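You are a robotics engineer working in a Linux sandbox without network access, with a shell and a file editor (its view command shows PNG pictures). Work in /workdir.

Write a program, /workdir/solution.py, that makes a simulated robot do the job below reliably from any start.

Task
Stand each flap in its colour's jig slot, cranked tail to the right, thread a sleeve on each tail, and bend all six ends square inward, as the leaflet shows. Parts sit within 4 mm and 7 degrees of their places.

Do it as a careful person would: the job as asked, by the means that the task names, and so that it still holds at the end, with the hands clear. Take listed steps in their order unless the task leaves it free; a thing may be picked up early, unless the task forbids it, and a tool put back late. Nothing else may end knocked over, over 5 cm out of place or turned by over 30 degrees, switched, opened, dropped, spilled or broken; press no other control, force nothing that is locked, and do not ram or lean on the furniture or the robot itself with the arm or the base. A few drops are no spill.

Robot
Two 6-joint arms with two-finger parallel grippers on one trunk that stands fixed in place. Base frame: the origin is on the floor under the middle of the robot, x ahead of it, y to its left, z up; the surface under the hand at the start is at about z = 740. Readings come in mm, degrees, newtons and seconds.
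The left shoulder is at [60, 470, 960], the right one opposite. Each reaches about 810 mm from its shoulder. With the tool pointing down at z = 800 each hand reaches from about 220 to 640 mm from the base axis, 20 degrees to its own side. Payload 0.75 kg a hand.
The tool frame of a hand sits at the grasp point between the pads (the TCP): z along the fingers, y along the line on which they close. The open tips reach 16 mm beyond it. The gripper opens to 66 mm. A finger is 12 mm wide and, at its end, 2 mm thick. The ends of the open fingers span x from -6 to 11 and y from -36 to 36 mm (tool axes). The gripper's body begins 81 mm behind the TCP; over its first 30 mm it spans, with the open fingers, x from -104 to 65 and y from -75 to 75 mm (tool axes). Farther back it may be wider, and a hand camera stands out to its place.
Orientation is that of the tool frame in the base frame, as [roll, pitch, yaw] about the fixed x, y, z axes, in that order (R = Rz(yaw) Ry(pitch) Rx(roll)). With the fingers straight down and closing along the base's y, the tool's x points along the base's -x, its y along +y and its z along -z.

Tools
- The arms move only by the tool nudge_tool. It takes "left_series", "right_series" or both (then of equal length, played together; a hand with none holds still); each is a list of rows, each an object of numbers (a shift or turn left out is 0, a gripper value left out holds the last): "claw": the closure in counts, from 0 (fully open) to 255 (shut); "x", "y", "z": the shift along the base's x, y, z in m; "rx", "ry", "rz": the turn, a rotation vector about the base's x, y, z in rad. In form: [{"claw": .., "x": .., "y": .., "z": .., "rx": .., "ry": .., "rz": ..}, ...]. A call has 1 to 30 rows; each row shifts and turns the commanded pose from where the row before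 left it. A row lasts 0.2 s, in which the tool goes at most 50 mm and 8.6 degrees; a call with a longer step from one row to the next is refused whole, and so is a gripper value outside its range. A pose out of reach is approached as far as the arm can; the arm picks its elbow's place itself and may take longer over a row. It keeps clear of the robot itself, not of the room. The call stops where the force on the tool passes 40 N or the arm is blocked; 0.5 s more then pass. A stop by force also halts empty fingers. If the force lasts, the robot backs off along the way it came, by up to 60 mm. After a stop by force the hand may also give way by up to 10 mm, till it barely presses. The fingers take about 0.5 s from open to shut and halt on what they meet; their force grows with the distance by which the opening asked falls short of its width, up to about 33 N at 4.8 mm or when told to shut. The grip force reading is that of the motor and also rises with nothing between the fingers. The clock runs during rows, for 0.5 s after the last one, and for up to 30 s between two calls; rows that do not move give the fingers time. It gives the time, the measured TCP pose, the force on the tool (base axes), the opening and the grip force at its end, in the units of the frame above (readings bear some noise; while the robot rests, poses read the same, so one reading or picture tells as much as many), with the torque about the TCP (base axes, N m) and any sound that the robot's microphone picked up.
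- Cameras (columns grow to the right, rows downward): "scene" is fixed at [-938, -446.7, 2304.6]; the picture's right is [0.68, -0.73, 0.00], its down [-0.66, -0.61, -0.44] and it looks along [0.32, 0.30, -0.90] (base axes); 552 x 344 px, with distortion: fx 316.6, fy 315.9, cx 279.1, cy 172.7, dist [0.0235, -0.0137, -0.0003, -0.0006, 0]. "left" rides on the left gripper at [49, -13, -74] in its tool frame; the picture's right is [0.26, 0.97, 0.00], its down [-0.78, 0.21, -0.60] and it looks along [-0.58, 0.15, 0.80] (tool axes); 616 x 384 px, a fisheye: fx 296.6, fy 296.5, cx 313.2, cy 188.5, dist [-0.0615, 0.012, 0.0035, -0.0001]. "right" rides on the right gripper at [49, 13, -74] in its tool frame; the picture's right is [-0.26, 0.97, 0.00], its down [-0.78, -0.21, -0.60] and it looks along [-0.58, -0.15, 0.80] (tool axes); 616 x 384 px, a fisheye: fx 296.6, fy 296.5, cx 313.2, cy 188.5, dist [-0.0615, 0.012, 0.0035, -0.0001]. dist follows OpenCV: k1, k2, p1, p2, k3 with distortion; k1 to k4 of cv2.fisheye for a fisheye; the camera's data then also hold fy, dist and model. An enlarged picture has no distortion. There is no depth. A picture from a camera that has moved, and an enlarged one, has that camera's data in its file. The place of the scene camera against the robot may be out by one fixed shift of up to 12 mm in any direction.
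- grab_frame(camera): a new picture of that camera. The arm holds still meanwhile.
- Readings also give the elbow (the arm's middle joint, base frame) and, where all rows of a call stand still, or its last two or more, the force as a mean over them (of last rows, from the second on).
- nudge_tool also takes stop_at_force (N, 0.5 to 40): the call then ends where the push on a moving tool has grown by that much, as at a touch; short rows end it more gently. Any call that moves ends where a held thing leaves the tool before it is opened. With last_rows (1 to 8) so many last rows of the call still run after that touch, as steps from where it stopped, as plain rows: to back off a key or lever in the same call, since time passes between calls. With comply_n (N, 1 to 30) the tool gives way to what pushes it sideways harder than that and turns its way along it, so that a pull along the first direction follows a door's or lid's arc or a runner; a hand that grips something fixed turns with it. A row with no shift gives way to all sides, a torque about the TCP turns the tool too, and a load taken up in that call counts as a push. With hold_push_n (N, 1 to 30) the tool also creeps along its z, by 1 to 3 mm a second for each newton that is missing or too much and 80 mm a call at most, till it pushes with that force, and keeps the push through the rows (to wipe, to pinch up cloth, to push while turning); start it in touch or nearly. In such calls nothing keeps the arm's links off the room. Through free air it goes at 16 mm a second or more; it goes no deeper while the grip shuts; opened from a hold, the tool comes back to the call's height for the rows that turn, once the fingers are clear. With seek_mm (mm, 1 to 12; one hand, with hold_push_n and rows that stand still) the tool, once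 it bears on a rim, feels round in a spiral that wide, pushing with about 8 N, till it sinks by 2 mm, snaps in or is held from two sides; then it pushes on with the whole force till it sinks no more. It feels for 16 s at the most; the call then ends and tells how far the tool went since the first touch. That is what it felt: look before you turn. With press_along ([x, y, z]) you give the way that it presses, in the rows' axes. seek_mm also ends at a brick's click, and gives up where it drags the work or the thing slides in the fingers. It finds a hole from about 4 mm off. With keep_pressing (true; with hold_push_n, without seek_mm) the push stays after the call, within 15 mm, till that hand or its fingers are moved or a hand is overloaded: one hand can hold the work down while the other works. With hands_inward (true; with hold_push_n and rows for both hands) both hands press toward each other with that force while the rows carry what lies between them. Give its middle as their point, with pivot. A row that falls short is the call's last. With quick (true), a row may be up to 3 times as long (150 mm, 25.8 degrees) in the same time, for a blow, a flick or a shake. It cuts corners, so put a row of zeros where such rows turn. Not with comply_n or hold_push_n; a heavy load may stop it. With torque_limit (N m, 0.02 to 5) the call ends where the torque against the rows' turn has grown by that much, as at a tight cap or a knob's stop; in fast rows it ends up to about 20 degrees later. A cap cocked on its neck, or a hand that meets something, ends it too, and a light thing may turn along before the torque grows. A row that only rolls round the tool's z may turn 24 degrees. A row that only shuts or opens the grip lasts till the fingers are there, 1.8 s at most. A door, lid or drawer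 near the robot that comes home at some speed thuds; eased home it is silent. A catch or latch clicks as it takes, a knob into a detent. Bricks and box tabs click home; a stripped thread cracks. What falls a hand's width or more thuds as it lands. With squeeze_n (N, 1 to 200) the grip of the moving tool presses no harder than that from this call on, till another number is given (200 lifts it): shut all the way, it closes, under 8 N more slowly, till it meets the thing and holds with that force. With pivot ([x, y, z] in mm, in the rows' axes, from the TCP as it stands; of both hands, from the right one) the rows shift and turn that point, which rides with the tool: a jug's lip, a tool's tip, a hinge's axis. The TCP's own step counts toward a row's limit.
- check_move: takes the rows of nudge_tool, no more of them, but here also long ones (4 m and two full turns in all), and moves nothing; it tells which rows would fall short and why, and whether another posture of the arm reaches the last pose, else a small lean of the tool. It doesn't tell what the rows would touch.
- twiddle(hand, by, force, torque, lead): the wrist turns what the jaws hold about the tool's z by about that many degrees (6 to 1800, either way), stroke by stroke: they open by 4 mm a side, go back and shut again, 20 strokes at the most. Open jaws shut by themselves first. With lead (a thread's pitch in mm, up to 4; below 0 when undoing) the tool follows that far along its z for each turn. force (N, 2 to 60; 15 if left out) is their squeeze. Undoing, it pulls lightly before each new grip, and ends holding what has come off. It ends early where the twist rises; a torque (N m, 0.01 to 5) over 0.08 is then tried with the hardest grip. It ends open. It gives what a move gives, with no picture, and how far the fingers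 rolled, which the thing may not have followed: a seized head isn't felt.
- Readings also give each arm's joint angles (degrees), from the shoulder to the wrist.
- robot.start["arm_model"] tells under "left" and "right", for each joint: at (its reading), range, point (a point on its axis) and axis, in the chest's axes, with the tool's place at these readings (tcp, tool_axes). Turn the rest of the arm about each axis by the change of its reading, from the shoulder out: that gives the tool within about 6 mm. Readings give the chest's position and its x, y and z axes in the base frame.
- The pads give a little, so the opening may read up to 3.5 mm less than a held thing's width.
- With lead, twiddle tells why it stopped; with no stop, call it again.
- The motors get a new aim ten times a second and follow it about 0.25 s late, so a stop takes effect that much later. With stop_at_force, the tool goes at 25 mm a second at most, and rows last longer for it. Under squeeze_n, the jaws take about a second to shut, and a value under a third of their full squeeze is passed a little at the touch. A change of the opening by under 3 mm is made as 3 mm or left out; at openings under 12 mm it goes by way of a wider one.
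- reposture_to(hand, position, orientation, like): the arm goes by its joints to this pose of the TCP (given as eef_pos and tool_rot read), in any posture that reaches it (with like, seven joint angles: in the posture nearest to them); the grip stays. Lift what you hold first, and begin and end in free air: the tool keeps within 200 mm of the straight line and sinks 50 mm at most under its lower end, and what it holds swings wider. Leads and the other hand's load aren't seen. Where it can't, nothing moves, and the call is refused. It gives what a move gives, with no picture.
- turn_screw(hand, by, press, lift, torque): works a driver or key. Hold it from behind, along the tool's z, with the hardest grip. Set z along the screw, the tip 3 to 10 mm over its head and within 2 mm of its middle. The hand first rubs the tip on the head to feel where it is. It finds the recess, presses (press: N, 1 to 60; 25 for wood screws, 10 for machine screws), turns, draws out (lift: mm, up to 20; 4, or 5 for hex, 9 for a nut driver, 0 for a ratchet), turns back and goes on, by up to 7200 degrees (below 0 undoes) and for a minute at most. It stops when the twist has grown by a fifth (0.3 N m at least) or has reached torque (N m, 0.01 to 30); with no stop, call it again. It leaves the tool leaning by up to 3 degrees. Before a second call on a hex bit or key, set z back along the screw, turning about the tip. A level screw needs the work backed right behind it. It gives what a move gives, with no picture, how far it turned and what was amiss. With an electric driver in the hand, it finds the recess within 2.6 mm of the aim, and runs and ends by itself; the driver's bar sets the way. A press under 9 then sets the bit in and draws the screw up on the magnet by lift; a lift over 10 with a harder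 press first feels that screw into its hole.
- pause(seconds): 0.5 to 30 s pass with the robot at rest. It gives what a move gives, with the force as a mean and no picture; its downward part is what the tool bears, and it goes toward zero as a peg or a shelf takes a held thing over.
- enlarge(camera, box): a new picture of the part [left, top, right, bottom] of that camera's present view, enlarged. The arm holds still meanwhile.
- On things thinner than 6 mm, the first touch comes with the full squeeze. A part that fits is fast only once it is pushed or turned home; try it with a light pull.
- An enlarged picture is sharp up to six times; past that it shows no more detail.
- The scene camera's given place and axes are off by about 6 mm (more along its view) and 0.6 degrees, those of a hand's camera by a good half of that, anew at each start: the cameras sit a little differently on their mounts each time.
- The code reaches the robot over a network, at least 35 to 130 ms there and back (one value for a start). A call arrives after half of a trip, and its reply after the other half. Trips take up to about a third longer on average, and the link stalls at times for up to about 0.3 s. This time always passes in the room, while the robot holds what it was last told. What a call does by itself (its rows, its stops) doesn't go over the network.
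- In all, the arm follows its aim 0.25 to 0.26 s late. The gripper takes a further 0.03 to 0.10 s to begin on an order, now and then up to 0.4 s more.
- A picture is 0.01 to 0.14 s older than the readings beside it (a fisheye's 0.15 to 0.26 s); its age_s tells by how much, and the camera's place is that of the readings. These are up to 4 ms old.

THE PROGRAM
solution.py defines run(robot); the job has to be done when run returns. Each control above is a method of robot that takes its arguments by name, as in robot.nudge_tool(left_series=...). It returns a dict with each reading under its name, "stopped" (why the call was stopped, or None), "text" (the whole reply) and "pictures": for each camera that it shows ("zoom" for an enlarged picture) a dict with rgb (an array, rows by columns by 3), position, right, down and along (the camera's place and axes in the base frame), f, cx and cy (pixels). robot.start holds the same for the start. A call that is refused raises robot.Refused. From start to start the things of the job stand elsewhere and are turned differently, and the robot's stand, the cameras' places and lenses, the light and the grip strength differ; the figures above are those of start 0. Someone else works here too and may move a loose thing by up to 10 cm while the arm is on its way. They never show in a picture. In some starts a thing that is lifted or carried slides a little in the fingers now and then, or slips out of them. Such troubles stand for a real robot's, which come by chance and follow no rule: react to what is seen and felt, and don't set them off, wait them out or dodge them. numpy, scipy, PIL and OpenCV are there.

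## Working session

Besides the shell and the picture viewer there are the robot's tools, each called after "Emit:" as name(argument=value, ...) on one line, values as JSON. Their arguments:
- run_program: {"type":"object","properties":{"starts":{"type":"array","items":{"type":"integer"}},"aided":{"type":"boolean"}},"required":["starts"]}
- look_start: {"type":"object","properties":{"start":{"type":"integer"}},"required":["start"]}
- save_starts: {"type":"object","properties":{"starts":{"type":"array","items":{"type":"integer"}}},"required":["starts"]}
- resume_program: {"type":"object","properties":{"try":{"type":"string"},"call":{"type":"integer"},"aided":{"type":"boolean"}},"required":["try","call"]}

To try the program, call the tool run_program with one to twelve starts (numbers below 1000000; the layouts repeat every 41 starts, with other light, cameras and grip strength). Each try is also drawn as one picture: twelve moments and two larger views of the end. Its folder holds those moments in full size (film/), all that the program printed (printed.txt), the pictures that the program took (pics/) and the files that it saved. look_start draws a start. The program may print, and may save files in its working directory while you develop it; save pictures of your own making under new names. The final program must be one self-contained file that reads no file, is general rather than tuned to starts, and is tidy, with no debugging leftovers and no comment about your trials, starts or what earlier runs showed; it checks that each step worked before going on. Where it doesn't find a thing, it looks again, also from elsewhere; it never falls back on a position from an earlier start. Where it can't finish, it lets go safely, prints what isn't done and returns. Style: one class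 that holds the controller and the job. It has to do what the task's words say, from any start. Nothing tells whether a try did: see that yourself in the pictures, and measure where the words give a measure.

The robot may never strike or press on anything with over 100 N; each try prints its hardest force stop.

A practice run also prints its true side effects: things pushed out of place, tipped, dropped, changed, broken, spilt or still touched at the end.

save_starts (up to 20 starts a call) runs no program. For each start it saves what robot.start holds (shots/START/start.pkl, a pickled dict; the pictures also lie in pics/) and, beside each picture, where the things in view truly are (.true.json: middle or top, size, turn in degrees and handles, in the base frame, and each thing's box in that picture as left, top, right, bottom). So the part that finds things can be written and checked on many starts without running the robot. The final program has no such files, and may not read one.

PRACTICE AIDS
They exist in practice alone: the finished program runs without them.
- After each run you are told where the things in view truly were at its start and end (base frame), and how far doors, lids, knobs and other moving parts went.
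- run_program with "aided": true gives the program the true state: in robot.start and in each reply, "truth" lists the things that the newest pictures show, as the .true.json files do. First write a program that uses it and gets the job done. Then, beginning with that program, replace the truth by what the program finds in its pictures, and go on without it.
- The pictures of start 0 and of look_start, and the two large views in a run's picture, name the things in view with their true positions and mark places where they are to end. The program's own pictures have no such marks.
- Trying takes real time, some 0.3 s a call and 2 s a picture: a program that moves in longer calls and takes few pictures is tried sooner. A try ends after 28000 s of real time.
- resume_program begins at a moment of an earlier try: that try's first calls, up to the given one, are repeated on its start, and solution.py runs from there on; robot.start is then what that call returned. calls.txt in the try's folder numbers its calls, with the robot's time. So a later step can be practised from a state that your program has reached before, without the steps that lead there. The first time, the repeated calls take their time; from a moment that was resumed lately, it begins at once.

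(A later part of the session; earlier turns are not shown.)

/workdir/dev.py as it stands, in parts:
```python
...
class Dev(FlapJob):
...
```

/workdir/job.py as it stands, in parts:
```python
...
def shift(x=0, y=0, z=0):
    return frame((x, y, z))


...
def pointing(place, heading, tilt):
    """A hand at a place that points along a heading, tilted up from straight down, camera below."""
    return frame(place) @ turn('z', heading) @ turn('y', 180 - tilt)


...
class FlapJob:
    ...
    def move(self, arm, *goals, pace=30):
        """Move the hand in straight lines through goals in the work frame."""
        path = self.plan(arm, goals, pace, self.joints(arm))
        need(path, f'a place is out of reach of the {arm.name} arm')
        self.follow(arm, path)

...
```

Emit:
run_program(starts=[200,201,202,203,205,206,207,209,216,223,239,240])

```text
start 200: the program ran to its end; ended at 657 s after 423 calls; force stops 0; side effects: none; picture: runs/028_start200/film.png
truly, at the start (base frame, mm): green leaf flap middle [485.0, 138.0, 820.0], turned 0.0 degrees; white leaf flap middle [485.0, 73.0, 820.0], turned 0.0 degrees; black leaf flap middle [485.0, 203.0, 820.0], turned 0.0 degrees; barrel sleeve middle [480.0, -580.0, 775.0], turned -90.0 degrees; black flap leg end middle [440.0, 205.0, 880.0], turned to -0.0 degrees (shut -110.0, open 110.0); black flap tail end middle [530.0, 206.0, 898.0], turned to 0.0 degrees (shut -110.0, open 110.0); green flap tail end middle [530.0, 141.0, 898.0], turned to 0.0 degrees (shut -110.0, open 110.0); white flap leg end middle [440.0, 75.0, 880.0], turned to 0.0 degrees (shut -110.0, open 110.0); flap jig middle [510.0, -190.0, 781.0], turned -90.0 degrees; flap work board middle [480.0,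 -190.0, 760.0], turned -90.0 degrees
truly, at the end (base frame, mm): green leaf flap middle [508.0, -64.0, 836.0], turned -90.0 degrees; barrel sleeve middle [506.0, -109.0, 872.0], turned -122.0 degrees; white leaf flap middle [512.0, -194.0, 836.0], turned -90.0 degrees; black leaf flap middle [508.0, -324.0, 836.0], turned -90.0 degrees; barrel sleeve middle [506.0, -369.0, 872.0], turned -142.0 degrees; black flap tail end middle [504.0, -353.0, 898.0], turned to 89.8 degrees (shut -110.0, open 110.0); black flap leg end middle [505.0, -295.0, 880.0], turned to 89.1 degrees (shut -110.0, open 110.0); white flap leg end middle [515.0, -165.0, 880.0], turned to 89.6 degrees (shut -110.0, open 110.0); green flap tail end middle [504.0, -93.0, 898.0], turned to 88.5 degrees (shut -110.0, open 110.0); flap jig middle [510.0, -190.0, 781.0], turned -90.0 degrees; flap work board middle [480.0, -190.0, 760.0], turned -90.0 degrees; green flap leg end middle [505.0, -35.0, 880.0], turned to 88.8 degrees (shut -110.0, open 110.0)
truly, parts that move: black flap leg end turns from -110 (shut) to 110 (open) degrees: -0 at the start, -0 to 89.1 on the way, 89.1 at the end; black flap tail end turns from -110 (shut) to 110 (open) degrees: 0 at the start, 0 to 89.8 on the way, 89.8 at the end; green flap tail end turns from -110 (shut) to 110 (open) degrees: 0 at the start, 0 to 88.5 on the way, 88.5 at the end; white flap leg end turns from -110 (shut) to 110 (open) degrees: 0 at the start, 0 to 89.6 on the way, 89.6 at the end; green flap leg end turns from -110 (shut) to 110 (open) degrees: -0 at the start, -0 to 88.8 on the way, 88.8 at the end; white flap tail end turns from -110 (shut) to 110 (open) degrees: -0 at the start, -0 to 88.9 on the way, 88.9 at the end
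All three flaps are stood, sleeved and bent.

start 201: the program ran to its end; ended at 578 s after 398 calls; force stops 0; side effects: none; picture: runs/028_start201/film.png
truly, at the start (base frame, mm): green leaf flap middle [435.0, 138.0, 820.0], turned 0.0 degrees; barrel sleeve middle [430.0, -460.0, 775.0], turned -90.0 degrees; white leaf flap middle [435.0, 73.0, 820.0], turned 0.0 degrees; barrel sleeve middle [430.0, -520.0, 775.0], turned -90.0 degrees; black leaf flap middle [435.0, 203.0, 820.0], turned 0.0 degrees; barrel sleeve middle [430.0, -580.0, 775.0], turned -90.0 degrees; black flap leg end middle [390.0, 206.0, 880.0], turned to -0.0 degrees (shut -110.0, open 110.0); green flap leg end middle [390.0, 141.0, 880.0], turned to -0.0 degrees (shut -110.0, open 110.0); black flap tail end middle [480.0, 206.0, 898.0], turned to 0.0 degrees (shut -110.0, open 110.0); white flap leg end middle [390.0, 76.0, 880.0], turned to 0.0 degrees (shut -110.0, open 110.0); flap jig middle [460.0, -190.0, 781.0], turned -90.0 degrees; flap work board middle [430.0, -190.0, 760.0], turned -90.0 degrees
truly, at the end (base frame, mm): green leaf flap middle [462.0, -64.0, 836.0], turned -90.0 degrees; barrel sleeve middle [464.0, -109.0, 872.0], turned -102.0 degrees; white leaf flap middle [459.0, -195.0, 836.0], turned -90.0 degrees; black leaf flap middle [463.0, -324.0, 836.0], turned -90.0 degrees; barrel sleeve middle [464.0, -369.0, 872.0], turned -138.0 degrees; black flap tail end middle [466.0, -353.0, 898.0], turned to 90.5 degrees (shut -110.0, open 110.0); black flap leg end middle [465.0, -295.0, 880.0], turned to 90.1 degrees (shut -110.0, open 110.0); white flap leg end middle [459.0, -166.0, 880.0], turned to 91.3 degrees (shut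 -110.0, open 110.0); green flap tail end middle [466.0, -93.0, 898.0], turned to 89.0 degrees (shut -110.0, open 110.0); flap jig middle [460.0, -190.0, 781.0], turned -90.0 degrees; flap work board middle [430.0, -190.0, 760.0], turned -90.0 degrees; green flap leg end middle [465.0, -35.0, 880.0], turned to 90.9 degrees (shut -110.0, open 110.0)
truly, parts that move: black flap leg end turns from -110 (shut) to 110 (open) degrees: -0 at the start, -0 to 90.1 on the way, 90.1 at the end; green flap leg end turns from -110 (shut) to 110 (open) degrees: -0 at the start, -0 to 90.9 on the way, 90.9 at the end; black flap tail end turns from -110 (shut) to 110 (open) degrees: 0 at the start, 0 to 90.5 on the way, 90.5 at the end; white flap leg end turns from -110 (shut) to 110 (open) degrees: 0 at the start, 0 to 91.3 on the way, 91.3 at the end; green flap tail end turns from -110 (shut) to 110 (open) degrees: 0 at the start, 0 to 89 on the way, 89 at the end; white flap tail end turns from -110 (shut) to 110 (open) degrees: -0 at the start, -0 to 89.9 on the way, 89.9 at the end
All three flaps are stood, sleeved and bent.

start 202: the program ran to its end; ended at 594 s after 402 calls; force stops 0; side effects: none; picture: runs/028_start202/film.png
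truly, at the start (base frame, mm): green leaf flap middle [435.0, 88.0, 820.0], turned 0.0 degrees; barrel sleeve middle [430.0, -510.0, 775.0], turned -90.0 degrees; white leaf flap middle [435.0, 23.0, 820.0], turned 0.0 degrees; barrel sleeve middle [430.0, -570.0, 775.0], turned -90.0 degrees; black leaf flap middle [435.0, 153.0, 820.0], turned 0.0 degrees; barrel sleeve middle [430.0, -630.0, 775.0], turned -90.0 degrees; black flap leg end middle [390.0, 155.0, 880.0], turned to -0.0 degrees (shut -110.0, open 110.0); green flap leg end middle [390.0, 90.0, 880.0], turned to -0.0 degrees (shut -110.0, open 110.0); flap jig middle [460.0, -240.0, 781.0], turned -90.0 degrees; flap work board middle [430.0, -240.0, 760.0], turned -90.0 degrees
truly, at the end (base frame, mm): green leaf flap middle [459.0, -114.0, 836.0], turned -90.0 degrees; barrel sleeve middle [459.0, -159.0, 872.0], turned -118.0 degrees; white leaf flap middle [462.0, -244.0, 836.0], turned -90.0 degrees; barrel sleeve middle [464.0, -289.0, 872.0], turned -124.0 degrees; black leaf flap middle [458.0, -374.0, 836.0], turned -90.0 degrees; barrel sleeve middle [456.0, -419.0, 872.0], turned -132.0 degrees; black flap tail end middle [454.0, -403.0, 897.0], turned to 91.7 degrees (shut -110.0, open 110.0); black flap leg end middle [455.0, -345.0, 879.0], turned to 91.8 degrees (shut -110.0, open 110.0); white flap leg end middle [465.0, -215.0, 880.0], turned to 91.2 degrees (shut -110.0, open 110.0); green flap tail end middle [459.0, -143.0, 898.0], turned to 88.5 degrees (shut -110.0, open 110.0); green flap leg end middle [459.0, -85.0, 880.0], turned to 89.3 degrees (shut -110.0, open 110.0); flap jig middle [460.0, -240.0, 781.0], turned -90.0 degrees; flap work board middle [430.0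, -240.0, 760.0], turned -90.0 degrees
truly, parts that move: black flap leg end turns from -110 (shut) to 110 (open) degrees: -0 at the start, -0 to 91.8 on the way, 91.8 at the end; green flap leg end turns from -110 (shut) to 110 (open) degrees: -0 at the start, -0 to 89.3 on the way, 89.3 at the end; green flap tail end turns from -110 (shut) to 110 (open) degrees: 0 at the start, 0 to 88.5 on the way, 88.5 at the end; white flap leg end turns from -110 (shut) to 110 (open) degrees: 0 at the start, 0 to 91.2 on the way, 91.2 at the end; black flap tail end turns from -110 (shut) to 110 (open) degrees: 0 at the start, 0 to 91.7 on the way, 91.7 at the end; white flap tail end turns from -110 (shut) to 110 (open) degrees: -0 at the start, -0 to 89.9 on the way, 89.9 at the end
All three flaps are stood, sleeved and bent.

start 203: the program ran to its end; ended at 628 s after 420 calls; force stops 0; side effects: none; picture: runs/028_start203/film.png
truly, at the start (base frame, mm): green leaf flap middle [435.0, 138.0, 820.0], turned 0.0 degrees; barrel sleeve middle [430.0, -460.0, 775.0], turned -90.0 degrees; white leaf flap middle [435.0, 73.0, 820.0], turned 0.0 degrees; barrel sleeve middle [430.0, -520.0, 775.0], turned -90.0 degrees; black leaf flap middle [435.0, 203.0, 820.0], turned 0.0 degrees; barrel sleeve middle [430.0, -580.0, 775.0], turned -90.0 degrees; black flap leg end middle [390.0, 205.0, 880.0], turned to -0.0 degrees (shut -110.0, open 110.0); green flap leg end middle [390.0, 140.0, 880.0], turned to -0.0 degrees (shut -110.0, open 110.0); flap jig middle [460.0, -190.0, 781.0], turned -90.0 degrees; flap work board middle [430.0, -190.0, 760.0], turned -90.0 degrees; flap batch leaflet middle [726.0, -86.0, 873.0], turned -90.0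 degrees
truly, at the end (base frame, mm): green leaf flap middle [462.0, -65.0, 836.0], turned -90.0 degrees; barrel sleeve middle [464.0, -110.0, 872.0], turned -119.0 degrees; white leaf flap middle [462.0, -194.0, 836.0], turned -90.0 degrees; black leaf flap middle [462.0, -324.0, 836.0], turned -90.0 degrees; barrel sleeve middle [464.0, -369.0, 872.0], turned -135.0 degrees; black flap tail end middle [466.0, -353.0, 897.0], turned to 92.1 degrees (shut -110.0, open 110.0); black flap leg end middle [465.0, -295.0, 879.0], turned to 92.1 degrees (shut -110.0, open 110.0); white flap leg end middle [463.0, -165.0, 879.0], turned to 91.9 degrees (shut -110.0, open 110.0); green flap tail end middle [466.0, -94.0, 898.0], turned to 89.2 degrees (shut -110.0, open 110.0); flap jig middle [460.0, -190.0, 781.0], turned -90.0 degrees; flap work board middle [430.0, -190.0, 760.0], turned -90.0 degrees; green flap leg end middle [465.0, -36.0, 880.0], turned to 90.3 degrees (shut -110.0, open 110.0)
truly, parts that move: black flap leg end turns from -110 (shut) to 110 (open) degrees: -0 at the start, -0 to 92.1 on the way, 92.1 at the end; green flap leg end turns from -110 (shut) to 110 (open) degrees: -0 at the start, -0 to 90.3 on the way, 90.3 at the end; black flap tail end turns from -110 (shut) to 110 (open) degrees: 0 at the start, 0 to 92.1 on the way, 92.1 at the end; green flap tail end turns from -110 (shut) to 110 (open) degrees: 0 at the start, 0 to 89.2 on the way, 89.2 at the end; white flap leg end turns from -110 (shut) to 110 (open) degrees: 0 at the start, 0 to 91.9 on the way, 91.9 at the end; white flap tail end turns from -110 (shut) to 110 (open) degrees: -0 at the start, -0 to 90 on the way, 90 at the end
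All three flaps are stood, sleeved and bent.

start 205: the program ran to its end; ended at 632 s after 438 calls; force stops 0; side effects: none; picture: runs/028_start205/film.png
truly, at the start (base frame, mm): green leaf flap middle [435.0, 88.0, 820.0], turned 0.0 degrees; barrel sleeve middle [430.0, -510.0, 775.0], turned -90.0 degrees; white leaf flap middle [435.0, 23.0, 820.0], turned 0.0 degrees; barrel sleeve middle [430.0, -570.0, 775.0], turned -90.0 degrees; black leaf flap middle [435.0, 153.0, 820.0], turned 0.0 degrees; barrel sleeve middle [430.0, -630.0, 775.0], turned -90.0 degrees; green flap leg end middle [390.0, 91.0, 880.0], turned to -0.0 degrees (shut -110.0, open 110.0); black flap leg end middle [390.0, 156.0, 880.0], turned to -0.0 degrees (shut -110.0, open 110.0); white flap leg end middle [390.0, 26.0, 880.0], turned to 0.0 degrees (shut -110.0, open 110.0); green flap tail end middle [480.0, 91.0, 898.0], turned to 0.0 degrees (shut -110.0, open 110.0); black flap tail end middle [480.0, 156.0, 898.0], turned to 0.0 degrees (shut -110.0, open 110.0); flap jig middle [460.0, -240.0, 781.0], turned -90.0 degrees; flap work board middle [430.0, -240.0, 760.0], turned -90.0 degrees; flap batch leaflet middle [785.0, -228.0, 873.0], turned -73.0 degrees
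truly, at the end (base frame, mm): green leaf flap middle [458.0, -114.0, 836.0], turned -90.0 degrees; barrel sleeve middle [456.0, -159.0, 872.0], turned -127.0 degrees; white leaf flap middle [459.0, -245.0, 836.0], turned -90.0 degrees; barrel sleeve middle [459.0, -290.0, 872.0], turned -123.0 degrees; black leaf flap middle [459.0, -374.0, 836.0], turned -90.0 degrees; barrel sleeve middle [459.0, -419.0, 872.0], turned -127.0 degrees; black flap tail end middle [459.0, -403.0, 898.0], turned to 90.5 degrees (shut -110.0, open 110.0); black flap leg end middle [459.0, -345.0, 879.0], turned to 91.8 degrees (shut -110.0, open 110.0); green flap tail end middle [455.0, -143.0, 898.0], turned to 89.4 degrees (shut -110.0, open 110.0); flap jig middle [460.0, -240.0, 781.0], turned -90.0 degrees; green flap leg end middle [456.0, -85.0, 879.0], turned to 91.6 degrees (shut -110.0, open 110.0); flap work board middle [430.0, -240.0, 760.0], turned -90.0 degrees
truly, parts that move: green flap leg end turns from -110 (shut) to 110 (open) degrees: -0 at the start, -0 to 91.6 on the way, 91.6 at the end; black flap leg end turns from -110 (shut) to 110 (open) degrees: -0 at the start, -0 to 91.8 on the way, 91.8 at the end; white flap leg end turns from -110 (shut) to 110 (open) degrees: 0 at the start, 0 to 91.5 on the way, 91.5 at the end; green flap tail end turns from -110 (shut) to 110 (open) degrees: 0 at the start, 0 to 89.4 on the way, 89.4 at the end; black flap tail end turns from -110 (shut) to 110 (open) degrees: 0 at the start, 0 to 90.5 on the way, 90.5 at the end; white flap tail end turns from -110 (shut) to 110 (open) degrees: -0 at the start, -0 to 89.6 on the way, 89.6 at the end
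All three flaps are stood, sleeved and bent.

start 206: the program ran to its end; ended at 616 s after 413 calls; force stops 0; side effects: none; picture: runs/028_start206/film.png
truly, at the start (base frame, mm): green leaf flap middle [435.0, 138.0, 820.0], turned 0.0 degrees; barrel sleeve middle [430.0, -460.0, 775.0], turned -90.0 degrees; white leaf flap middle [435.0, 73.0, 820.0], turned 0.0 degrees; barrel sleeve middle [430.0, -520.0, 775.0], turned -90.0 degrees; black leaf flap middle [435.0, 203.0, 820.0], turned 0.0 degrees; barrel sleeve middle [430.0, -580.0, 775.0], turned -90.0 degrees; black flap leg end middle [390.0, 206.0, 880.0], turned to -0.0 degrees (shut -110.0, open 110.0); green flap leg end middle [390.0, 141.0, 880.0], turned to -0.0 degrees (shut -110.0, open 110.0); black flap tail end middle [480.0, 206.0, 898.0], turned to 0.0 degrees (shut -110.0, open 110.0); green flap tail end middle [480.0, 141.0, 898.0], turned to 0.0 degrees (shut -110.0, open 110.0); white flap leg end middle [390.0, 76.0, 880.0], turned to 0.0 degrees (shut -110.0, open 110.0); flap jig middle [460.0, -190.0, 781.0], turned -90.0 degrees; flap work board middle [430.0, -190.0, 760.0], turned -90.0 degrees
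truly, at the end (base frame, mm): green leaf flap middle [462.0, -64.0, 836.0], turned -90.0 degrees; barrel sleeve middle [464.0, -109.0, 872.0], turned -123.0 degrees; white leaf flap middle [458.0, -194.0, 836.0], turned -90.0 degrees; barrel sleeve middle [456.0, -239.0, 872.0], turned -130.0 degrees; black leaf flap middle [463.0, -324.0, 836.0], turned -90.0 degrees; barrel sleeve middle [464.0, -369.0, 872.0], turned -130.0 degrees; black flap tail end middle [466.0, -353.0, 897.0], turned to 91.5 degrees (shut -110.0, open 110.0); black flap leg end middle [465.0, -295.0, 879.0], turned to 91.6 degrees (shut -110.0, open 110.0); white flap leg end middle [455.0, -165.0, 880.0], turned to 90.4 degrees (shut -110.0, open 110.0); green flap tail end middle [466.0, -93.0, 898.0], turned to 89.7 degrees (shut -110.0, open 110.0); flap jig middle [460.0, -190.0, 781.0], turned -90.0 degrees; flap work board middle [430.0, -190.0, 760.0], turned -90.0 degrees; green flap leg end middle [465.0, -35.0, 880.0], turned to 90.4 degrees (shut -110.0, open 110.0)
truly, parts that move: black flap leg end turns from -110 (shut) to 110 (open) degrees: -0 at the start, -0 to 91.6 on the way, 91.6 at the end; green flap leg end turns from -110 (shut) to 110 (open) degrees: -0 at the start, -0 to 90.4 on the way, 90.4 at the end; black flap tail end turns from -110 (shut) to 110 (open) degrees: 0 at the start, 0 to 91.5 on the way, 91.5 at the end; green flap tail end turns from -110 (shut) to 110 (open) degrees: 0 at the start, 0 to 89.7 on the way, 89.7 at the end; white flap leg end turns from -110 (shut) to 110 (open) degrees: 0 at the start, 0 to 90.4 on the way, 90.4 at the end; white flap tail end turns from -110 (shut) to 110 (open) degrees: -0 at the start, -0 to 90.6 on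 the way, 90.6 at the end
All three flaps are stood, sleeved and bent.

start 207: the program ran to its end; ended at 661 s after 437 calls; force stops 0; side effects: none; picture: runs/028_start207/film.png
truly, at the start (base frame, mm): green leaf flap middle [485.0, 138.0, 820.0], turned 0.0 degrees; barrel sleeve middle [480.0, -460.0, 775.0], turned -90.0 degrees; white leaf flap middle [485.0, 73.0, 820.0], turned 0.0 degrees; black leaf flap middle [485.0, 203.0, 820.0], turned 0.0 degrees; green flap tail end middle [530.0, 141.0, 898.0], turned to 0.0 degrees (shut -110.0, open 110.0); flap jig middle [510.0, -190.0, 781.0], turned -90.0 degrees; flap work board middle [480.0, -190.0, 760.0], turned -90.0 degrees
truly, at the end (base frame, mm): green leaf flap middle [509.0, -65.0, 836.0], turned -90.0 degrees; barrel sleeve middle [509.0, -109.0, 872.0], turned -123.0 degrees; white leaf flap middle [509.0, -194.0, 836.0], turned -90.0 degrees; black leaf flap middle [508.0, -324.0, 836.0], turned -90.0 degrees; barrel sleeve middle [507.0, -369.0, 872.0], turned -135.0 degrees; black flap tail end middle [506.0, -353.0, 898.0], turned to 90.7 degrees (shut -110.0, open 110.0); green flap tail end middle [509.0, -94.0, 898.0], turned to 89.7 degrees (shut -110.0, open 110.0); flap jig middle [510.0, -190.0, 781.0], turned -90.0 degrees; flap work board middle [480.0, -190.0, 760.0], turned -90.0 degrees; green flap leg end middle [509.0, -36.0, 880.0], turned to 89.7 degrees (shut -110.0, open 110.0)
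truly, parts that move: green flap tail end turns from -110 (shut) to 110 (open) degrees: 0 at the start, 0 to 89.7 on the way, 89.7 at the end; black flap leg end turns from -110 (shut) to 110 (open) degrees: -0 at the start, -0 to 90.3 on the way, 90.3 at the end; green flap leg end turns from -110 (shut) to 110 (open) degrees: -0 at the start, -0 to 89.7 on the way, 89.7 at the end; black flap tail end turns from -110 (shut) to 110 (open) degrees: 0 at the start, 0 to 90.7 on the way, 90.7 at the end; white flap leg end turns from -110 (shut) to 110 (open) degrees: 0 at the start, 0 to 90.7 on the way, 90.7 at the end; white flap tail end turns from -110 (shut) to 110 (open) degrees: -0 at the start, -0 to 89.7 on the way, 89.7 at the end
All three flaps are stood, sleeved and bent.

start 209: the program ran to its end; ended at 590 s after 399 calls; force stops 0; side effects: none; picture: runs/028_start209/film.png
truly, at the start (base frame, mm): green leaf flap middle [435.0, 38.0, 820.0], turned 0.0 degrees; barrel sleeve middle [430.0, -560.0, 775.0], turned -90.0 degrees; white leaf flap middle [435.0, -27.0, 820.0], turned 0.0 degrees; barrel sleeve middle [430.0, -620.0, 775.0], turned -90.0 degrees; black leaf flap middle [435.0, 103.0, 820.0], turned 0.0 degrees; barrel sleeve middle [430.0, -680.0, 775.0], turned -90.0 degrees; black flap leg end middle [390.0, 105.0, 880.0], turned to -0.0 degrees (shut -110.0, open 110.0); green flap leg end middle [390.0, 40.0, 880.0], turned to -0.0 degrees (shut -110.0, open 110.0); black flap tail end middle [480.0, 106.0, 898.0], turned to 0.0 degrees (shut -110.0, open 110.0); white flap leg end middle [390.0, -25.0, 880.0], turned to 0.0 degrees (shut -110.0, open 110.0); green flap tail end middle [480.0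, 41.0, 898.0], turned to 0.0 degrees (shut -110.0, open 110.0); flap jig middle [460.0, -290.0, 781.0], turned -90.0 degrees; flap work board middle [430.0, -290.0, 760.0], turned -90.0 degrees
truly, at the end (base frame, mm): green leaf flap middle [458.0, -164.0, 836.0], turned -90.0 degrees; barrel sleeve middle [456.0, -209.0, 872.0], turned -136.0 degrees; white leaf flap middle [459.0, -294.0, 836.0], turned -90.0 degrees; barrel sleeve middle [459.0, -339.0, 872.0], turned -129.0 degrees; black leaf flap middle [458.0, -425.0, 836.0], turned -90.0 degrees; white flap tail end middle [458.0, -323.0, 898.0], turned to 90.5 degrees (shut -110.0, open 110.0); white flap leg end middle [458.0, -265.0, 880.0], turned to 89.6 degrees (shut -110.0, open 110.0); black flap leg end middle [457.0, -396.0, 880.0], turned to 89.9 degrees (shut -110.0, open 110.0); black flap tail end middle [456.0, -454.0, 898.0], turned to 91.2 degrees (shut -110.0, open 110.0); green flap tail end middle [456.0, -193.0, 898.0], turned to 89.5 degrees (shut -110.0, open 110.0); green flap leg end middle [456.0, -135.0, 880.0], turned to 90.2 degrees (shut -110.0, open 110.0); flap jig middle [460.0, -290.0, 781.0], turned -90.0 degrees; flap work board middle [430.0, -290.0, 760.0], turned -90.0 degrees
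truly, parts that move: black flap leg end turns from -110 (shut) to 110 (open) degrees: -0 at the start, -0 to 89.9 on the way, 89.9 at the end; green flap leg end turns from -110 (shut) to 110 (open) degrees: -0 at the start, -0 to 90.2 on the way, 90.2 at the end; black flap tail end turns from -110 (shut) to 110 (open) degrees: 0 at the start, 0 to 91.2 on the way, 91.2 at the end; white flap leg end turns from -110 (shut) to 110 (open) degrees: 0 at the start, 0 to 89.6 on the way, 89.6 at the end; green flap tail end turns from -110 (shut) to 110 (open) degrees: 0 at the start, 0 to 89.5 on the way, 89.5 at the end; white flap tail end turns from -110 (shut) to 110 (open) degrees: -0 at the start, -0 to 90.5 on the way, 90.5 at the end
All three flaps are stood, sleeved and bent.

start 216: the program ran to its end; ended at 606 s after 428 calls; force stops 0; side effects: none; picture: runs/028_start216/film.png
truly, at the start (base frame, mm): green leaf flap middle [485.0, 188.0, 820.0], turned 0.0 degrees; barrel sleeve middle [480.0, -410.0, 775.0], turned -90.0 degrees; white leaf flap middle [485.0, 123.0, 820.0], turned 0.0 degrees; black leaf flap middle [485.0, 253.0, 820.0], turned 0.0 degrees; green cloth middle [693.0, -762.0, 759.0], its own corners [[791.0, -842.0, 741.0], [701.0, -703.0, 744.0], [735.0, -671.0, 758.0], [561.0, -864.0, 741.0]], 31% lying open
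truly, at the end (base frame, mm): green leaf flap middle [508.0, -14.0, 836.0], turned -90.0 degrees; barrel sleeve middle [507.0, -59.0, 872.0], turned -125.0 degrees; white leaf flap middle [513.0, -145.0, 836.0], turned -90.0 degrees; black leaf flap middle [509.0, -275.0, 836.0], turned -90.0 degrees; barrel sleeve middle [509.0, -319.0, 872.0], turned -135.0 degrees; black flap tail end middle [509.0, -304.0, 898.0], turned to 90.9 degrees (shut -110.0, open 110.0); white flap leg end middle [515.0, -116.0, 880.0], turned to 90.4 degrees (shut -110.0, open 110.0); green flap tail end middle [506.0, -43.0, 898.0], turned to 88.3 degrees (shut -110.0, open 110.0); flap jig middle [510.0, -140.0, 781.0], turned -90.0 degrees; flap work board middle [480.0, -140.0, 760.0], turned -90.0 degrees; green flap leg end middle [507.0, 15.0, 880.0], turned to 89.7 degrees (shut -110.0, open 110.0)
truly, parts that move: green flap leg end turns from -110 (shut) to 110 (open) degrees: -0 at the start, -0 to 89.7 on the way, 89.7 at the end; black flap tail end turns from -110 (shut) to 110 (open) degrees: 0 at the start, 0 to 90.9 on the way, 90.9 at the end; white flap leg end turns from -110 (shut) to 110 (open) degrees: 0 at the start, 0 to 90.4 on the way, 90.4 at the end; black flap leg end turns from -110 (shut) to 110 (open) degrees: -0 at the start, -0 to 92.4 on the way, 92.4 at the end; green flap tail end turns from -110 (shut) to 110 (open) degrees: 0 at the start, 0 to 88.3 on the way, 88.3 at the end; white flap tail end turns from -110 (shut) to 110 (open) degrees: -0 at the start, -0 to 89.4 on the way, 89.4 at the end
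All three flaps are stood, sleeved and bent.

start 223: the program ran to its end; ended at 591 s after 393 calls; force stops 0; side effects: none; picture: runs/028_start223/film.png
truly, at the start (base frame, mm): green leaf flap middle [485.0, 88.0, 820.0], turned 0.0 degrees; white leaf flap middle [485.0, 23.0, 820.0], turned 0.0 degrees; black leaf flap middle [485.0, 153.0, 820.0], turned 0.0 degrees; flap jig middle [510.0, -240.0, 781.0], turned -90.0 degrees; flap work board middle [480.0, -240.0, 760.0], turned -90.0 degrees
truly, at the end (base frame, mm): green leaf flap middle [508.0, -114.0, 836.0], turned -90.0 degrees; barrel sleeve middle [506.0, -159.0, 872.0], turned -131.0 degrees; white leaf flap middle [512.0, -244.0, 836.0], turned -90.0 degrees; barrel sleeve middle [514.0, -289.0, 872.0], turned -136.0 degrees; black leaf flap middle [508.0, -374.0, 836.0], turned -90.0 degrees; barrel sleeve middle [507.0, -419.0, 872.0], turned -134.0 degrees; white flap tail end middle [516.0, -273.0, 898.0], turned to 89.7 degrees (shut -110.0, open 110.0); green flap tail end middle [504.0, -143.0, 898.0], turned to 88.7 degrees (shut -110.0, open 110.0); green flap leg end middle [505.0, -85.0, 880.0], turned to 90.6 degrees (shut -110.0, open 110.0); flap jig middle [510.0, -240.0, 781.0], turned -90.0 degrees; flap work board middle [480.0, -240.0, 760.0], turned -90.0 degrees
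truly, parts that move: black flap leg end turns from -110 (shut) to 110 (open) degrees: -0 at the start, -0 to 91.2 on the way, 91.2 at the end; black flap tail end turns from -110 (shut) to 110 (open) degrees: 0 at the start, 0 to 90.9 on the way, 90.9 at the end; green flap leg end turns from -110 (shut) to 110 (open) degrees: -0 at the start, -0 to 90.6 on the way, 90.6 at the end; green flap tail end turns from -110 (shut) to 110 (open) degrees: 0 at the start, 0 to 88.7 on the way, 88.7 at the end; white flap leg end turns from -110 (shut) to 110 (open) degrees: 0 at the start, 0 to 90.8 on the way, 90.8 at the end; white flap tail end turns from -110 (shut) to 110 (open) degrees: -0 at the start, -0 to 89.7 on the way, 89.7 at the end
All three flaps are stood, sleeved and bent.

start 239: the program ran to its end; ended at 656 s after 424 calls; force stops 0; side effects: none; picture: runs/028_start239/film.png
truly, at the start (base frame, mm): green leaf flap middle [435.0, -12.0, 820.0], turned 0.0 degrees; barrel sleeve middle [430.0, -610.0, 775.0], turned -90.0 degrees; white leaf flap middle [435.0, -77.0, 820.0], turned 0.0 degrees; barrel sleeve middle [430.0, -670.0, 775.0], turned -90.0 degrees; black leaf flap middle [435.0, 53.0, 820.0], turned 0.0 degrees; barrel sleeve middle [430.0, -730.0, 775.0], turned -90.0 degrees; black flap leg end middle [390.0, 55.0, 880.0], turned to -0.0 degrees (shut -110.0, open 110.0); green flap leg end middle [390.0, -10.0, 880.0], turned to -0.0 degrees (shut -110.0, open 110.0); black flap tail end middle [480.0, 56.0, 898.0], turned to 0.0 degrees (shut -110.0, open 110.0); white flap leg end middle [390.0, -75.0, 880.0], turned to 0.0 degrees (shut -110.0, open 110.0); white flap tail end middle [480.0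, -74.0, 898.0], turned to -0.0 degrees (shut -110.0, open 110.0); flap jig middle [460.0, -340.0, 781.0], turned -90.0 degrees; flap work board middle [430.0, -340.0, 760.0], turned -90.0 degrees; flap batch leaflet middle [739.0, -382.0, 873.0], turned -82.0 degrees
truly, at the end (base frame, mm): green leaf flap middle [458.0, -214.0, 836.0], turned -90.0 degrees; barrel sleeve middle [456.0, -259.0, 872.0], turned -123.0 degrees; white leaf flap middle [459.0, -344.0, 836.0], turned -90.0 degrees; barrel sleeve middle [459.0, -389.0, 872.0], turned -93.0 degrees; black leaf flap middle [458.0, -474.0, 836.0], turned -90.0 degrees; white flap tail end middle [459.0, -373.0, 898.0], turned to 90.1 degrees (shut -110.0, open 110.0); green flap tail end middle [454.0, -243.0, 898.0], turned to 89.6 degrees (shut -110.0, open 110.0); white flap leg end middle [459.0, -315.0, 880.0], turned to 90.9 degrees (shut -110.0, open 110.0); black flap leg end middle [456.0, -445.0, 879.0], turned to 92.0 degrees (shut -110.0, open 110.0); green flap leg end middle [455.0, -185.0, 880.0], turned to 90.9 degrees (shut -110.0, open 110.0); black flap tail end middle [456.0, -503.0, 897.0], turned to 92.8 degrees (shut -110.0, open 110.0); flap jig middle [460.0, -340.0, 781.0], turned -90.0 degrees; flap work board middle [430.0, -340.0, 760.0], turned -90.0 degrees
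truly, parts that move: black flap leg end turns from -110 (shut) to 110 (open) degrees: -0 at the start, -0 to 92 on the way, 92 at the end; green flap leg end turns from -110 (shut) to 110 (open) degrees: -0 at the start, -0 to 90.9 on the way, 90.9 at the end; black flap tail end turns from -110 (shut) to 110 (open) degrees: 0 at the start, 0 to 93 on the way, 92.8 at the end; white flap leg end turns from -110 (shut) to 110 (open) degrees: 0 at the start, 0 to 90.9 on the way, 90.9 at the end; white flap tail end turns from -110 (shut) to 110 (open) degrees: -0 at the start, -0 to 90.1 on the way, 90.1 at the end; green flap tail end turns from -110 (shut) to 110 (open) degrees: 0 at the start, 0 to 89.6 on the way, 89.6 at the end
All three flaps are stood, sleeved and bent.

start 240: the program ran to its end; ended at 666 s after 470 calls; force stops 0; side effects: none; picture: runs/028_start240/film.png
truly, at the start (base frame, mm): green leaf flap middle [535.0, 188.0, 820.0], turned 0.0 degrees; white leaf flap middle [535.0, 123.0, 820.0], turned 0.0 degrees; black leaf flap middle [535.0, 253.0, 820.0], turned 0.0 degrees; flap work board middle [530.0, -140.0, 760.0], turned -90.0 degrees; flap jig middle [560.0, -140.0, 781.0], turned -90.0 degrees
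truly, at the end (base frame, mm): green leaf flap middle [558.0, -14.0, 836.0], turned -90.0 degrees; barrel sleeve middle [557.0, -59.0, 872.0], turned -130.0 degrees; white leaf flap middle [558.0, -145.0, 836.0], turned -90.0 degrees; black leaf flap middle [563.0, -274.0, 836.0], turned -90.0 degrees; barrel sleeve middle [564.0, -319.0, 872.0], turned -136.0 degrees; green flap tail end middle [555.0, -43.0, 898.0], turned to 88.1 degrees (shut -110.0, open 110.0); flap jig middle [560.0, -140.0, 781.0], turned -90.0 degrees; flap work board middle [530.0, -140.0, 760.0], turned -90.0 degrees; green flap leg end middle [556.0, 15.0, 880.0], turned to 89.8 degrees (shut -110.0, open 110.0)
truly, parts that move: black flap leg end turns from -110 (shut) to 110 (open) degrees: -0 at the start, -0 to 89.8 on the way, 89.8 at the end; black flap tail end turns from -110 (shut) to 110 (open) degrees: 0 at the start, 0 to 90.7 on the way, 90.7 at the end; white flap tail end turns from -110 (shut) to 110 (open) degrees: -0 at the start, -0 to 89.3 on the way, 89.3 at the end; white flap leg end turns from -110 (shut) to 110 (open) degrees: 0 at the start, 0 to 92.7 on the way, 90.6 at the end; green flap leg end turns from -110 (shut) to 110 (open) degrees: -0 at the start, -0 to 89.8 on the way, 89.8 at the end; green flap tail end turns from -110 (shut) to 110 (open) degrees: 0 at the start, 0 to 88.1 on the way, 88.1 at the end
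All three flaps are stood, sleeved and bent.
```

View /workdir/runs/028_start203/film.png

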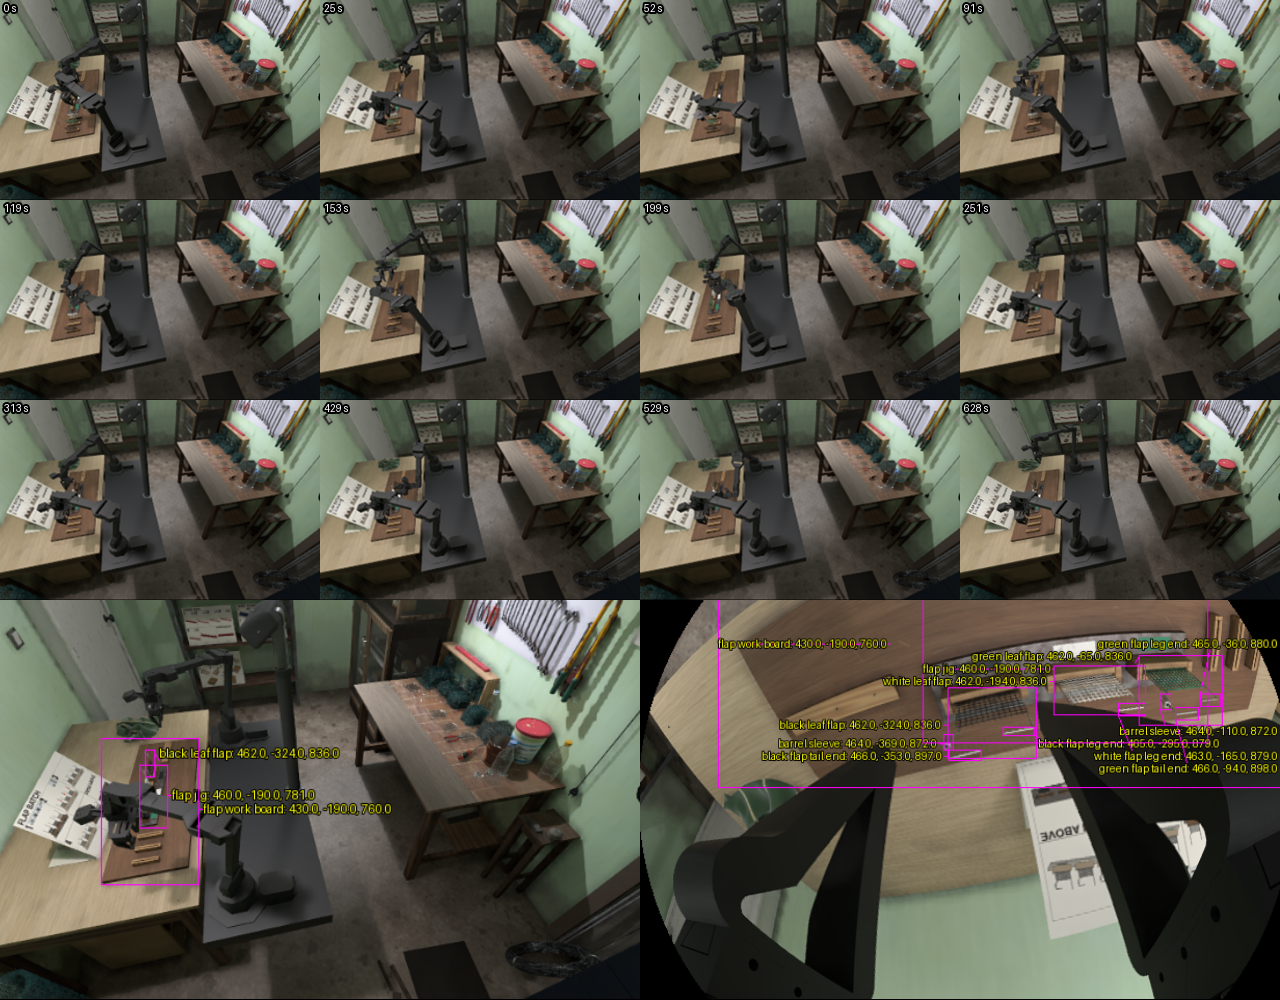

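```bash
cd /workdir; cp job.py old/job_f_fallback.py; ls runs/028_start203 runs/028_start203/film; ls runs/028_start203/pics | wc -l; ls shots | head -50; du -sh runs; df -h . | tail -1; nproc
```

```text
runs/028_start203:
calls.txt
film
film.png
pics
printed.txt
solution.py

runs/028_start203/film:
00_0s.png
01_25s.png
02_52s.png
03_91s.png
04_119s.png
05_153s.png
06_199s.png
07_251s.png
08_313s.png
09_429s.png
10_529s.png
11_628s.png
330
0
1
10
11
12
13
14
15
16
17
18
19
2
20
21
22
23
24
25
26
27
28
29
3
30
31
32
33
34
35
36
37
38
39
4
5
6
7
8
9
16G	runs
/dev/vda        252G   17G   65G  21% /
2
```

```bash
cd /workdir && ls; ls start0/pics; ls *.png 2>/dev/null; cat shots/3/pics/*scene*.true.json | head -c 3000
```

```text
__pycache__
base.py
dev.py
ed.py
fake.py
fing.py
fing2.py
fit4.py
fitlib.py
geo.py
job.py
kin.py
mont.py
mv.py
off.py
old
ov.py
pics
poses.pkl
poses2.pkl
rp.py
rp2.py
runs
sheet.py
sheetg.py
shots
solution.py
st.py
st2.py
st3.py
stages.py
start0
stub.py
t1.py
t2.py
t3.py
t4.py
t5.py
t6.py
t7.py
t8.py
v.png
v2.png
000_left.json
000_left.png
000_right.json
000_right.png
000_scene.json
000_scene.png
v.png
v2.png
{"time_s": 0.0, "things": [{"name": "green leaf flap", "centre": [435.0, 88.0, 820.0], "size": [93.0, 2.0, 125.0], "yaw": 0.0, "tilt": 3, "foot_top_z": [758.0, 883.0], "box": [201, 74, 210, 89]}, {"name": "white leaf flap", "centre": [435.0, 23.0, 820.0], "size": [93.0, 2.0, 125.0], "yaw": 0.0, "tilt": 3, "foot_top_z": [758.0, 883.0], "box": [208, 71, 217, 86]}, {"name": "barrel sleeve", "centre": [430.0, -570.0, 775.0], "size": [9.0, 9.0, 15.0], "yaw": -90.0, "tilt": 0, "foot_top_z": [768.0, 783.0]}, {"name": "black leaf flap", "centre": [435.0, 153.0, 820.0], "size": [93.0, 2.0, 125.0], "yaw": 0.0, "tilt": 3, "foot_top_z": [758.0, 883.0],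 "box": [194, 79, 202, 91]}, {"name": "barrel sleeve", "centre": [430.0, -630.0, 775.0], "size": [9.0, 9.0, 15.0], "yaw": -90.0, "tilt": 0, "foot_top_z": [768.0, 783.0]}, {"name": "black flap leg end", "centre": [390.0, 155.0, 880.0], "moves": "turns", "axis": [0.0, 1.0, -0.05], "pivot": [390.0, 155.0, 864.0], "now": -0.0, "shut_open": [-110.0, 110.0]}, {"name": "green flap leg end", "centre": [390.0, 90.0, 880.0], "moves": "turns", "axis": [0.0, 1.0, -0.05], "pivot": [390.0, 90.0, 864.0], "now": -0.0, "shut_open": [-110.0, 110.0]}, {"name": "white flap leg end", "centre": [390.0, 25.0, 880.0], "moves": "turns", "axis": [0.0, 1.0, -0.05], "pivot": [390.0, 25.0, 864.0], "now": 0.0, "shut_open": [-110.0, 110.0]}, {"name": "black flap tail end", "centre": [480.0, 156.0, 898.0], "moves": "turns", "axis": [0.0, -1.0, 0.05], "pivot": [480.0, 156.0, 882.0], "now": 0.0, "shut_open": [-110.0, 110.0]}, {"name": "green flap tail end", "centre": [480.0, 91.0, 898.0], "moves": "turns", "axis": [0.0, -1.0, 0.05], "pivot": [480.0, 91.0, 882.0], "now": 0.0, "shut_open": [-110.0, 110.0]}, {"name": "flap jig", "centre": [460.0, -240.0, 781.0], "size": [390.0, 90.0, 46.0], "yaw": -90.0, "tilt": 0, "foot_top_z": [758.0, 804.0], "box": [217, 62, 252, 84]}, {"name": "flap work board", "centre": [430.0, -240.0, 760.0], "size": [880.0, 320.0, 40.0], "yaw": -90.0, "tilt": 0, "foot_top_z": [740.0, 780.0], "box": [186, 51, 286, 104]}]}
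```

View /workdir/start0/pics/000_right.png

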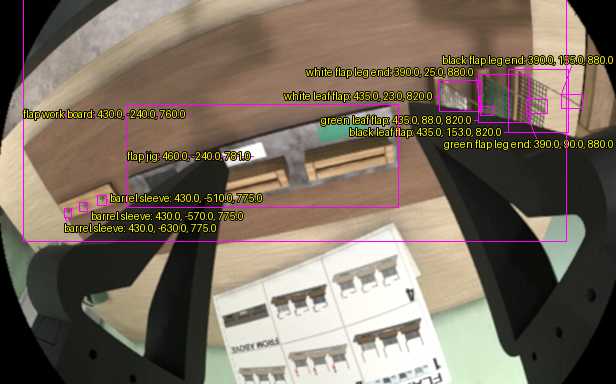

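```bash
cd /workdir && ls pics | head; ls runs | head -20; ls runs/001*/pics | head -40; cat runs/001*/calls.txt | cut -c1-200 | head -30
```

```text
010_start0
010_start3
011_start0
012_start0
013_start0
014_start0
015_start0
016_start0
017_start0
018_start0
019_start0
020_start0
021_start0
022_start11
022_start34
022_start35
022_start4
023_start34
023_start42
023_start43ls: cannot access 'runs/001*/pics': No such file or directory
cat: 'runs/001*/calls.txt': No such file or directory
```

```bash
cd /workdir && cat > peek.py <<'E'
from dev import *
def go(robot):
    j=Dev(robot); a=j.right
    j.work=shift()
    j.move(a,pointing((470,-230,1010),0,25))
    r=robot.grab_frame(camera='right')
    r=robot.enlarge(camera='right',box=[160,20,460,320])
    cv2.imwrite('leaf.png',r['pictures']['zoom']['rgb'][::-1,::-1,::-1])
E
cat > solution.py <<'E'
import sys; sys.path.insert(0,'/workdir')
from peek import go
def run(robot): go(robot)
E
```

```text
(no output)
```

Emit:
run_program(starts=[0])

```text
start 0: the program ran to its end; ended at 4 s after 4 calls; force stops 0; side effects: none; picture: runs/029_start0/film.png
truly, at the start (base frame, mm): green leaf flap middle [435.0, 88.0, 820.0], turned 0.0 degrees; barrel sleeve middle [430.0, -510.0, 775.0], turned -90.0 degrees; white leaf flap middle [435.0, 23.0, 820.0], turned 0.0 degrees; barrel sleeve middle [430.0, -570.0, 775.0], turned -90.0 degrees; black leaf flap middle [435.0, 153.0, 820.0], turned 0.0 degrees; barrel sleeve middle [430.0, -630.0, 775.0], turned -90.0 degrees; black flap leg end middle [390.0, 155.0, 880.0], turned to -0.0 degrees (shut -110.0, open 110.0); green flap leg end middle [390.0, 90.0, 880.0], turned to -0.0 degrees (shut -110.0, open 110.0); white flap leg end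 middle [390.0, 25.0, 880.0], turned to 0.0 degrees (shut -110.0, open 110.0); flap jig middle [460.0, -240.0, 781.0], turned -90.0 degrees; flap work board middle [430.0, -240.0, 760.0], turned -90.0 degrees
truly, at the end (base frame, mm): green leaf flap middle [435.0, 88.0, 820.0], turned 0.0 degrees; barrel sleeve middle [430.0, -510.0, 775.0], turned -90.0 degrees; white leaf flap middle [435.0, 23.0, 820.0], turned 0.0 degrees; barrel sleeve middle [430.0, -570.0, 775.0], turned -90.0 degrees; black leaf flap middle [435.0, 153.0, 820.0], turned 0.0 degrees; barrel sleeve middle [430.0, -630.0, 775.0], turned -90.0 degrees; green flap tail end middle [480.0, 91.0, 898.0], turned to 0.0 degrees (shut -110.0, open 110.0); flap jig middle [460.0, -240.0, 781.0], turned -90.0 degrees; white flap tail end middle [480.0, 26.0, 898.0], turned to -0.0 degrees (shut -110.0, open 110.0); flap work board middle [430.0, -240.0, 760.0], turned -90.0 degrees; flap batch leaflet middle [785.0, -228.0, 873.0], turned -73.0 degrees
truly, parts that move: black flap leg end turns from -110 (shut) to 110 (open) degrees: -0 at the start, -0 to -0 on the way, -0 at the end; green flap leg end turns from -110 (shut) to 110 (open) degrees: -0 at the start, -0 to -0 on the way, -0 at the end; white flap leg end turns from -110 (shut) to 110 (open) degrees: 0 at the start, 0 to 0 on the way, 0 at the end; green flap tail end turns from -110 (shut) to 110 (open) degrees: 0 at the start, 0 to 0 on the way, 0 at the end; white flap tail end turns from -110 (shut) to 110 (open) degrees: -0 at the start, -0 to -0 on the way, -0 at the end
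```

View /workdir/leaf.png

```text
The path /workdir/leaf.png does not exist. Please provide a valid path.
```

```bash
cd /workdir && cp job.py solution.py
```

```text
(no output)
```

```bash
cd /workdir && ls runs/029_start0 runs/029_start0/pics
```

```text
runs/029_start0:
calls.txt
film
film.png
leaf.png
log.txt
moves.pkl
pics
printed.txt
solution.py

runs/029_start0/pics:
000_left.json
000_left.png
000_right.json
000_right.png
000_scene.json
000_scene.png
003_right.json
003_right.png
004_zoom.json
004_zoom.png
```

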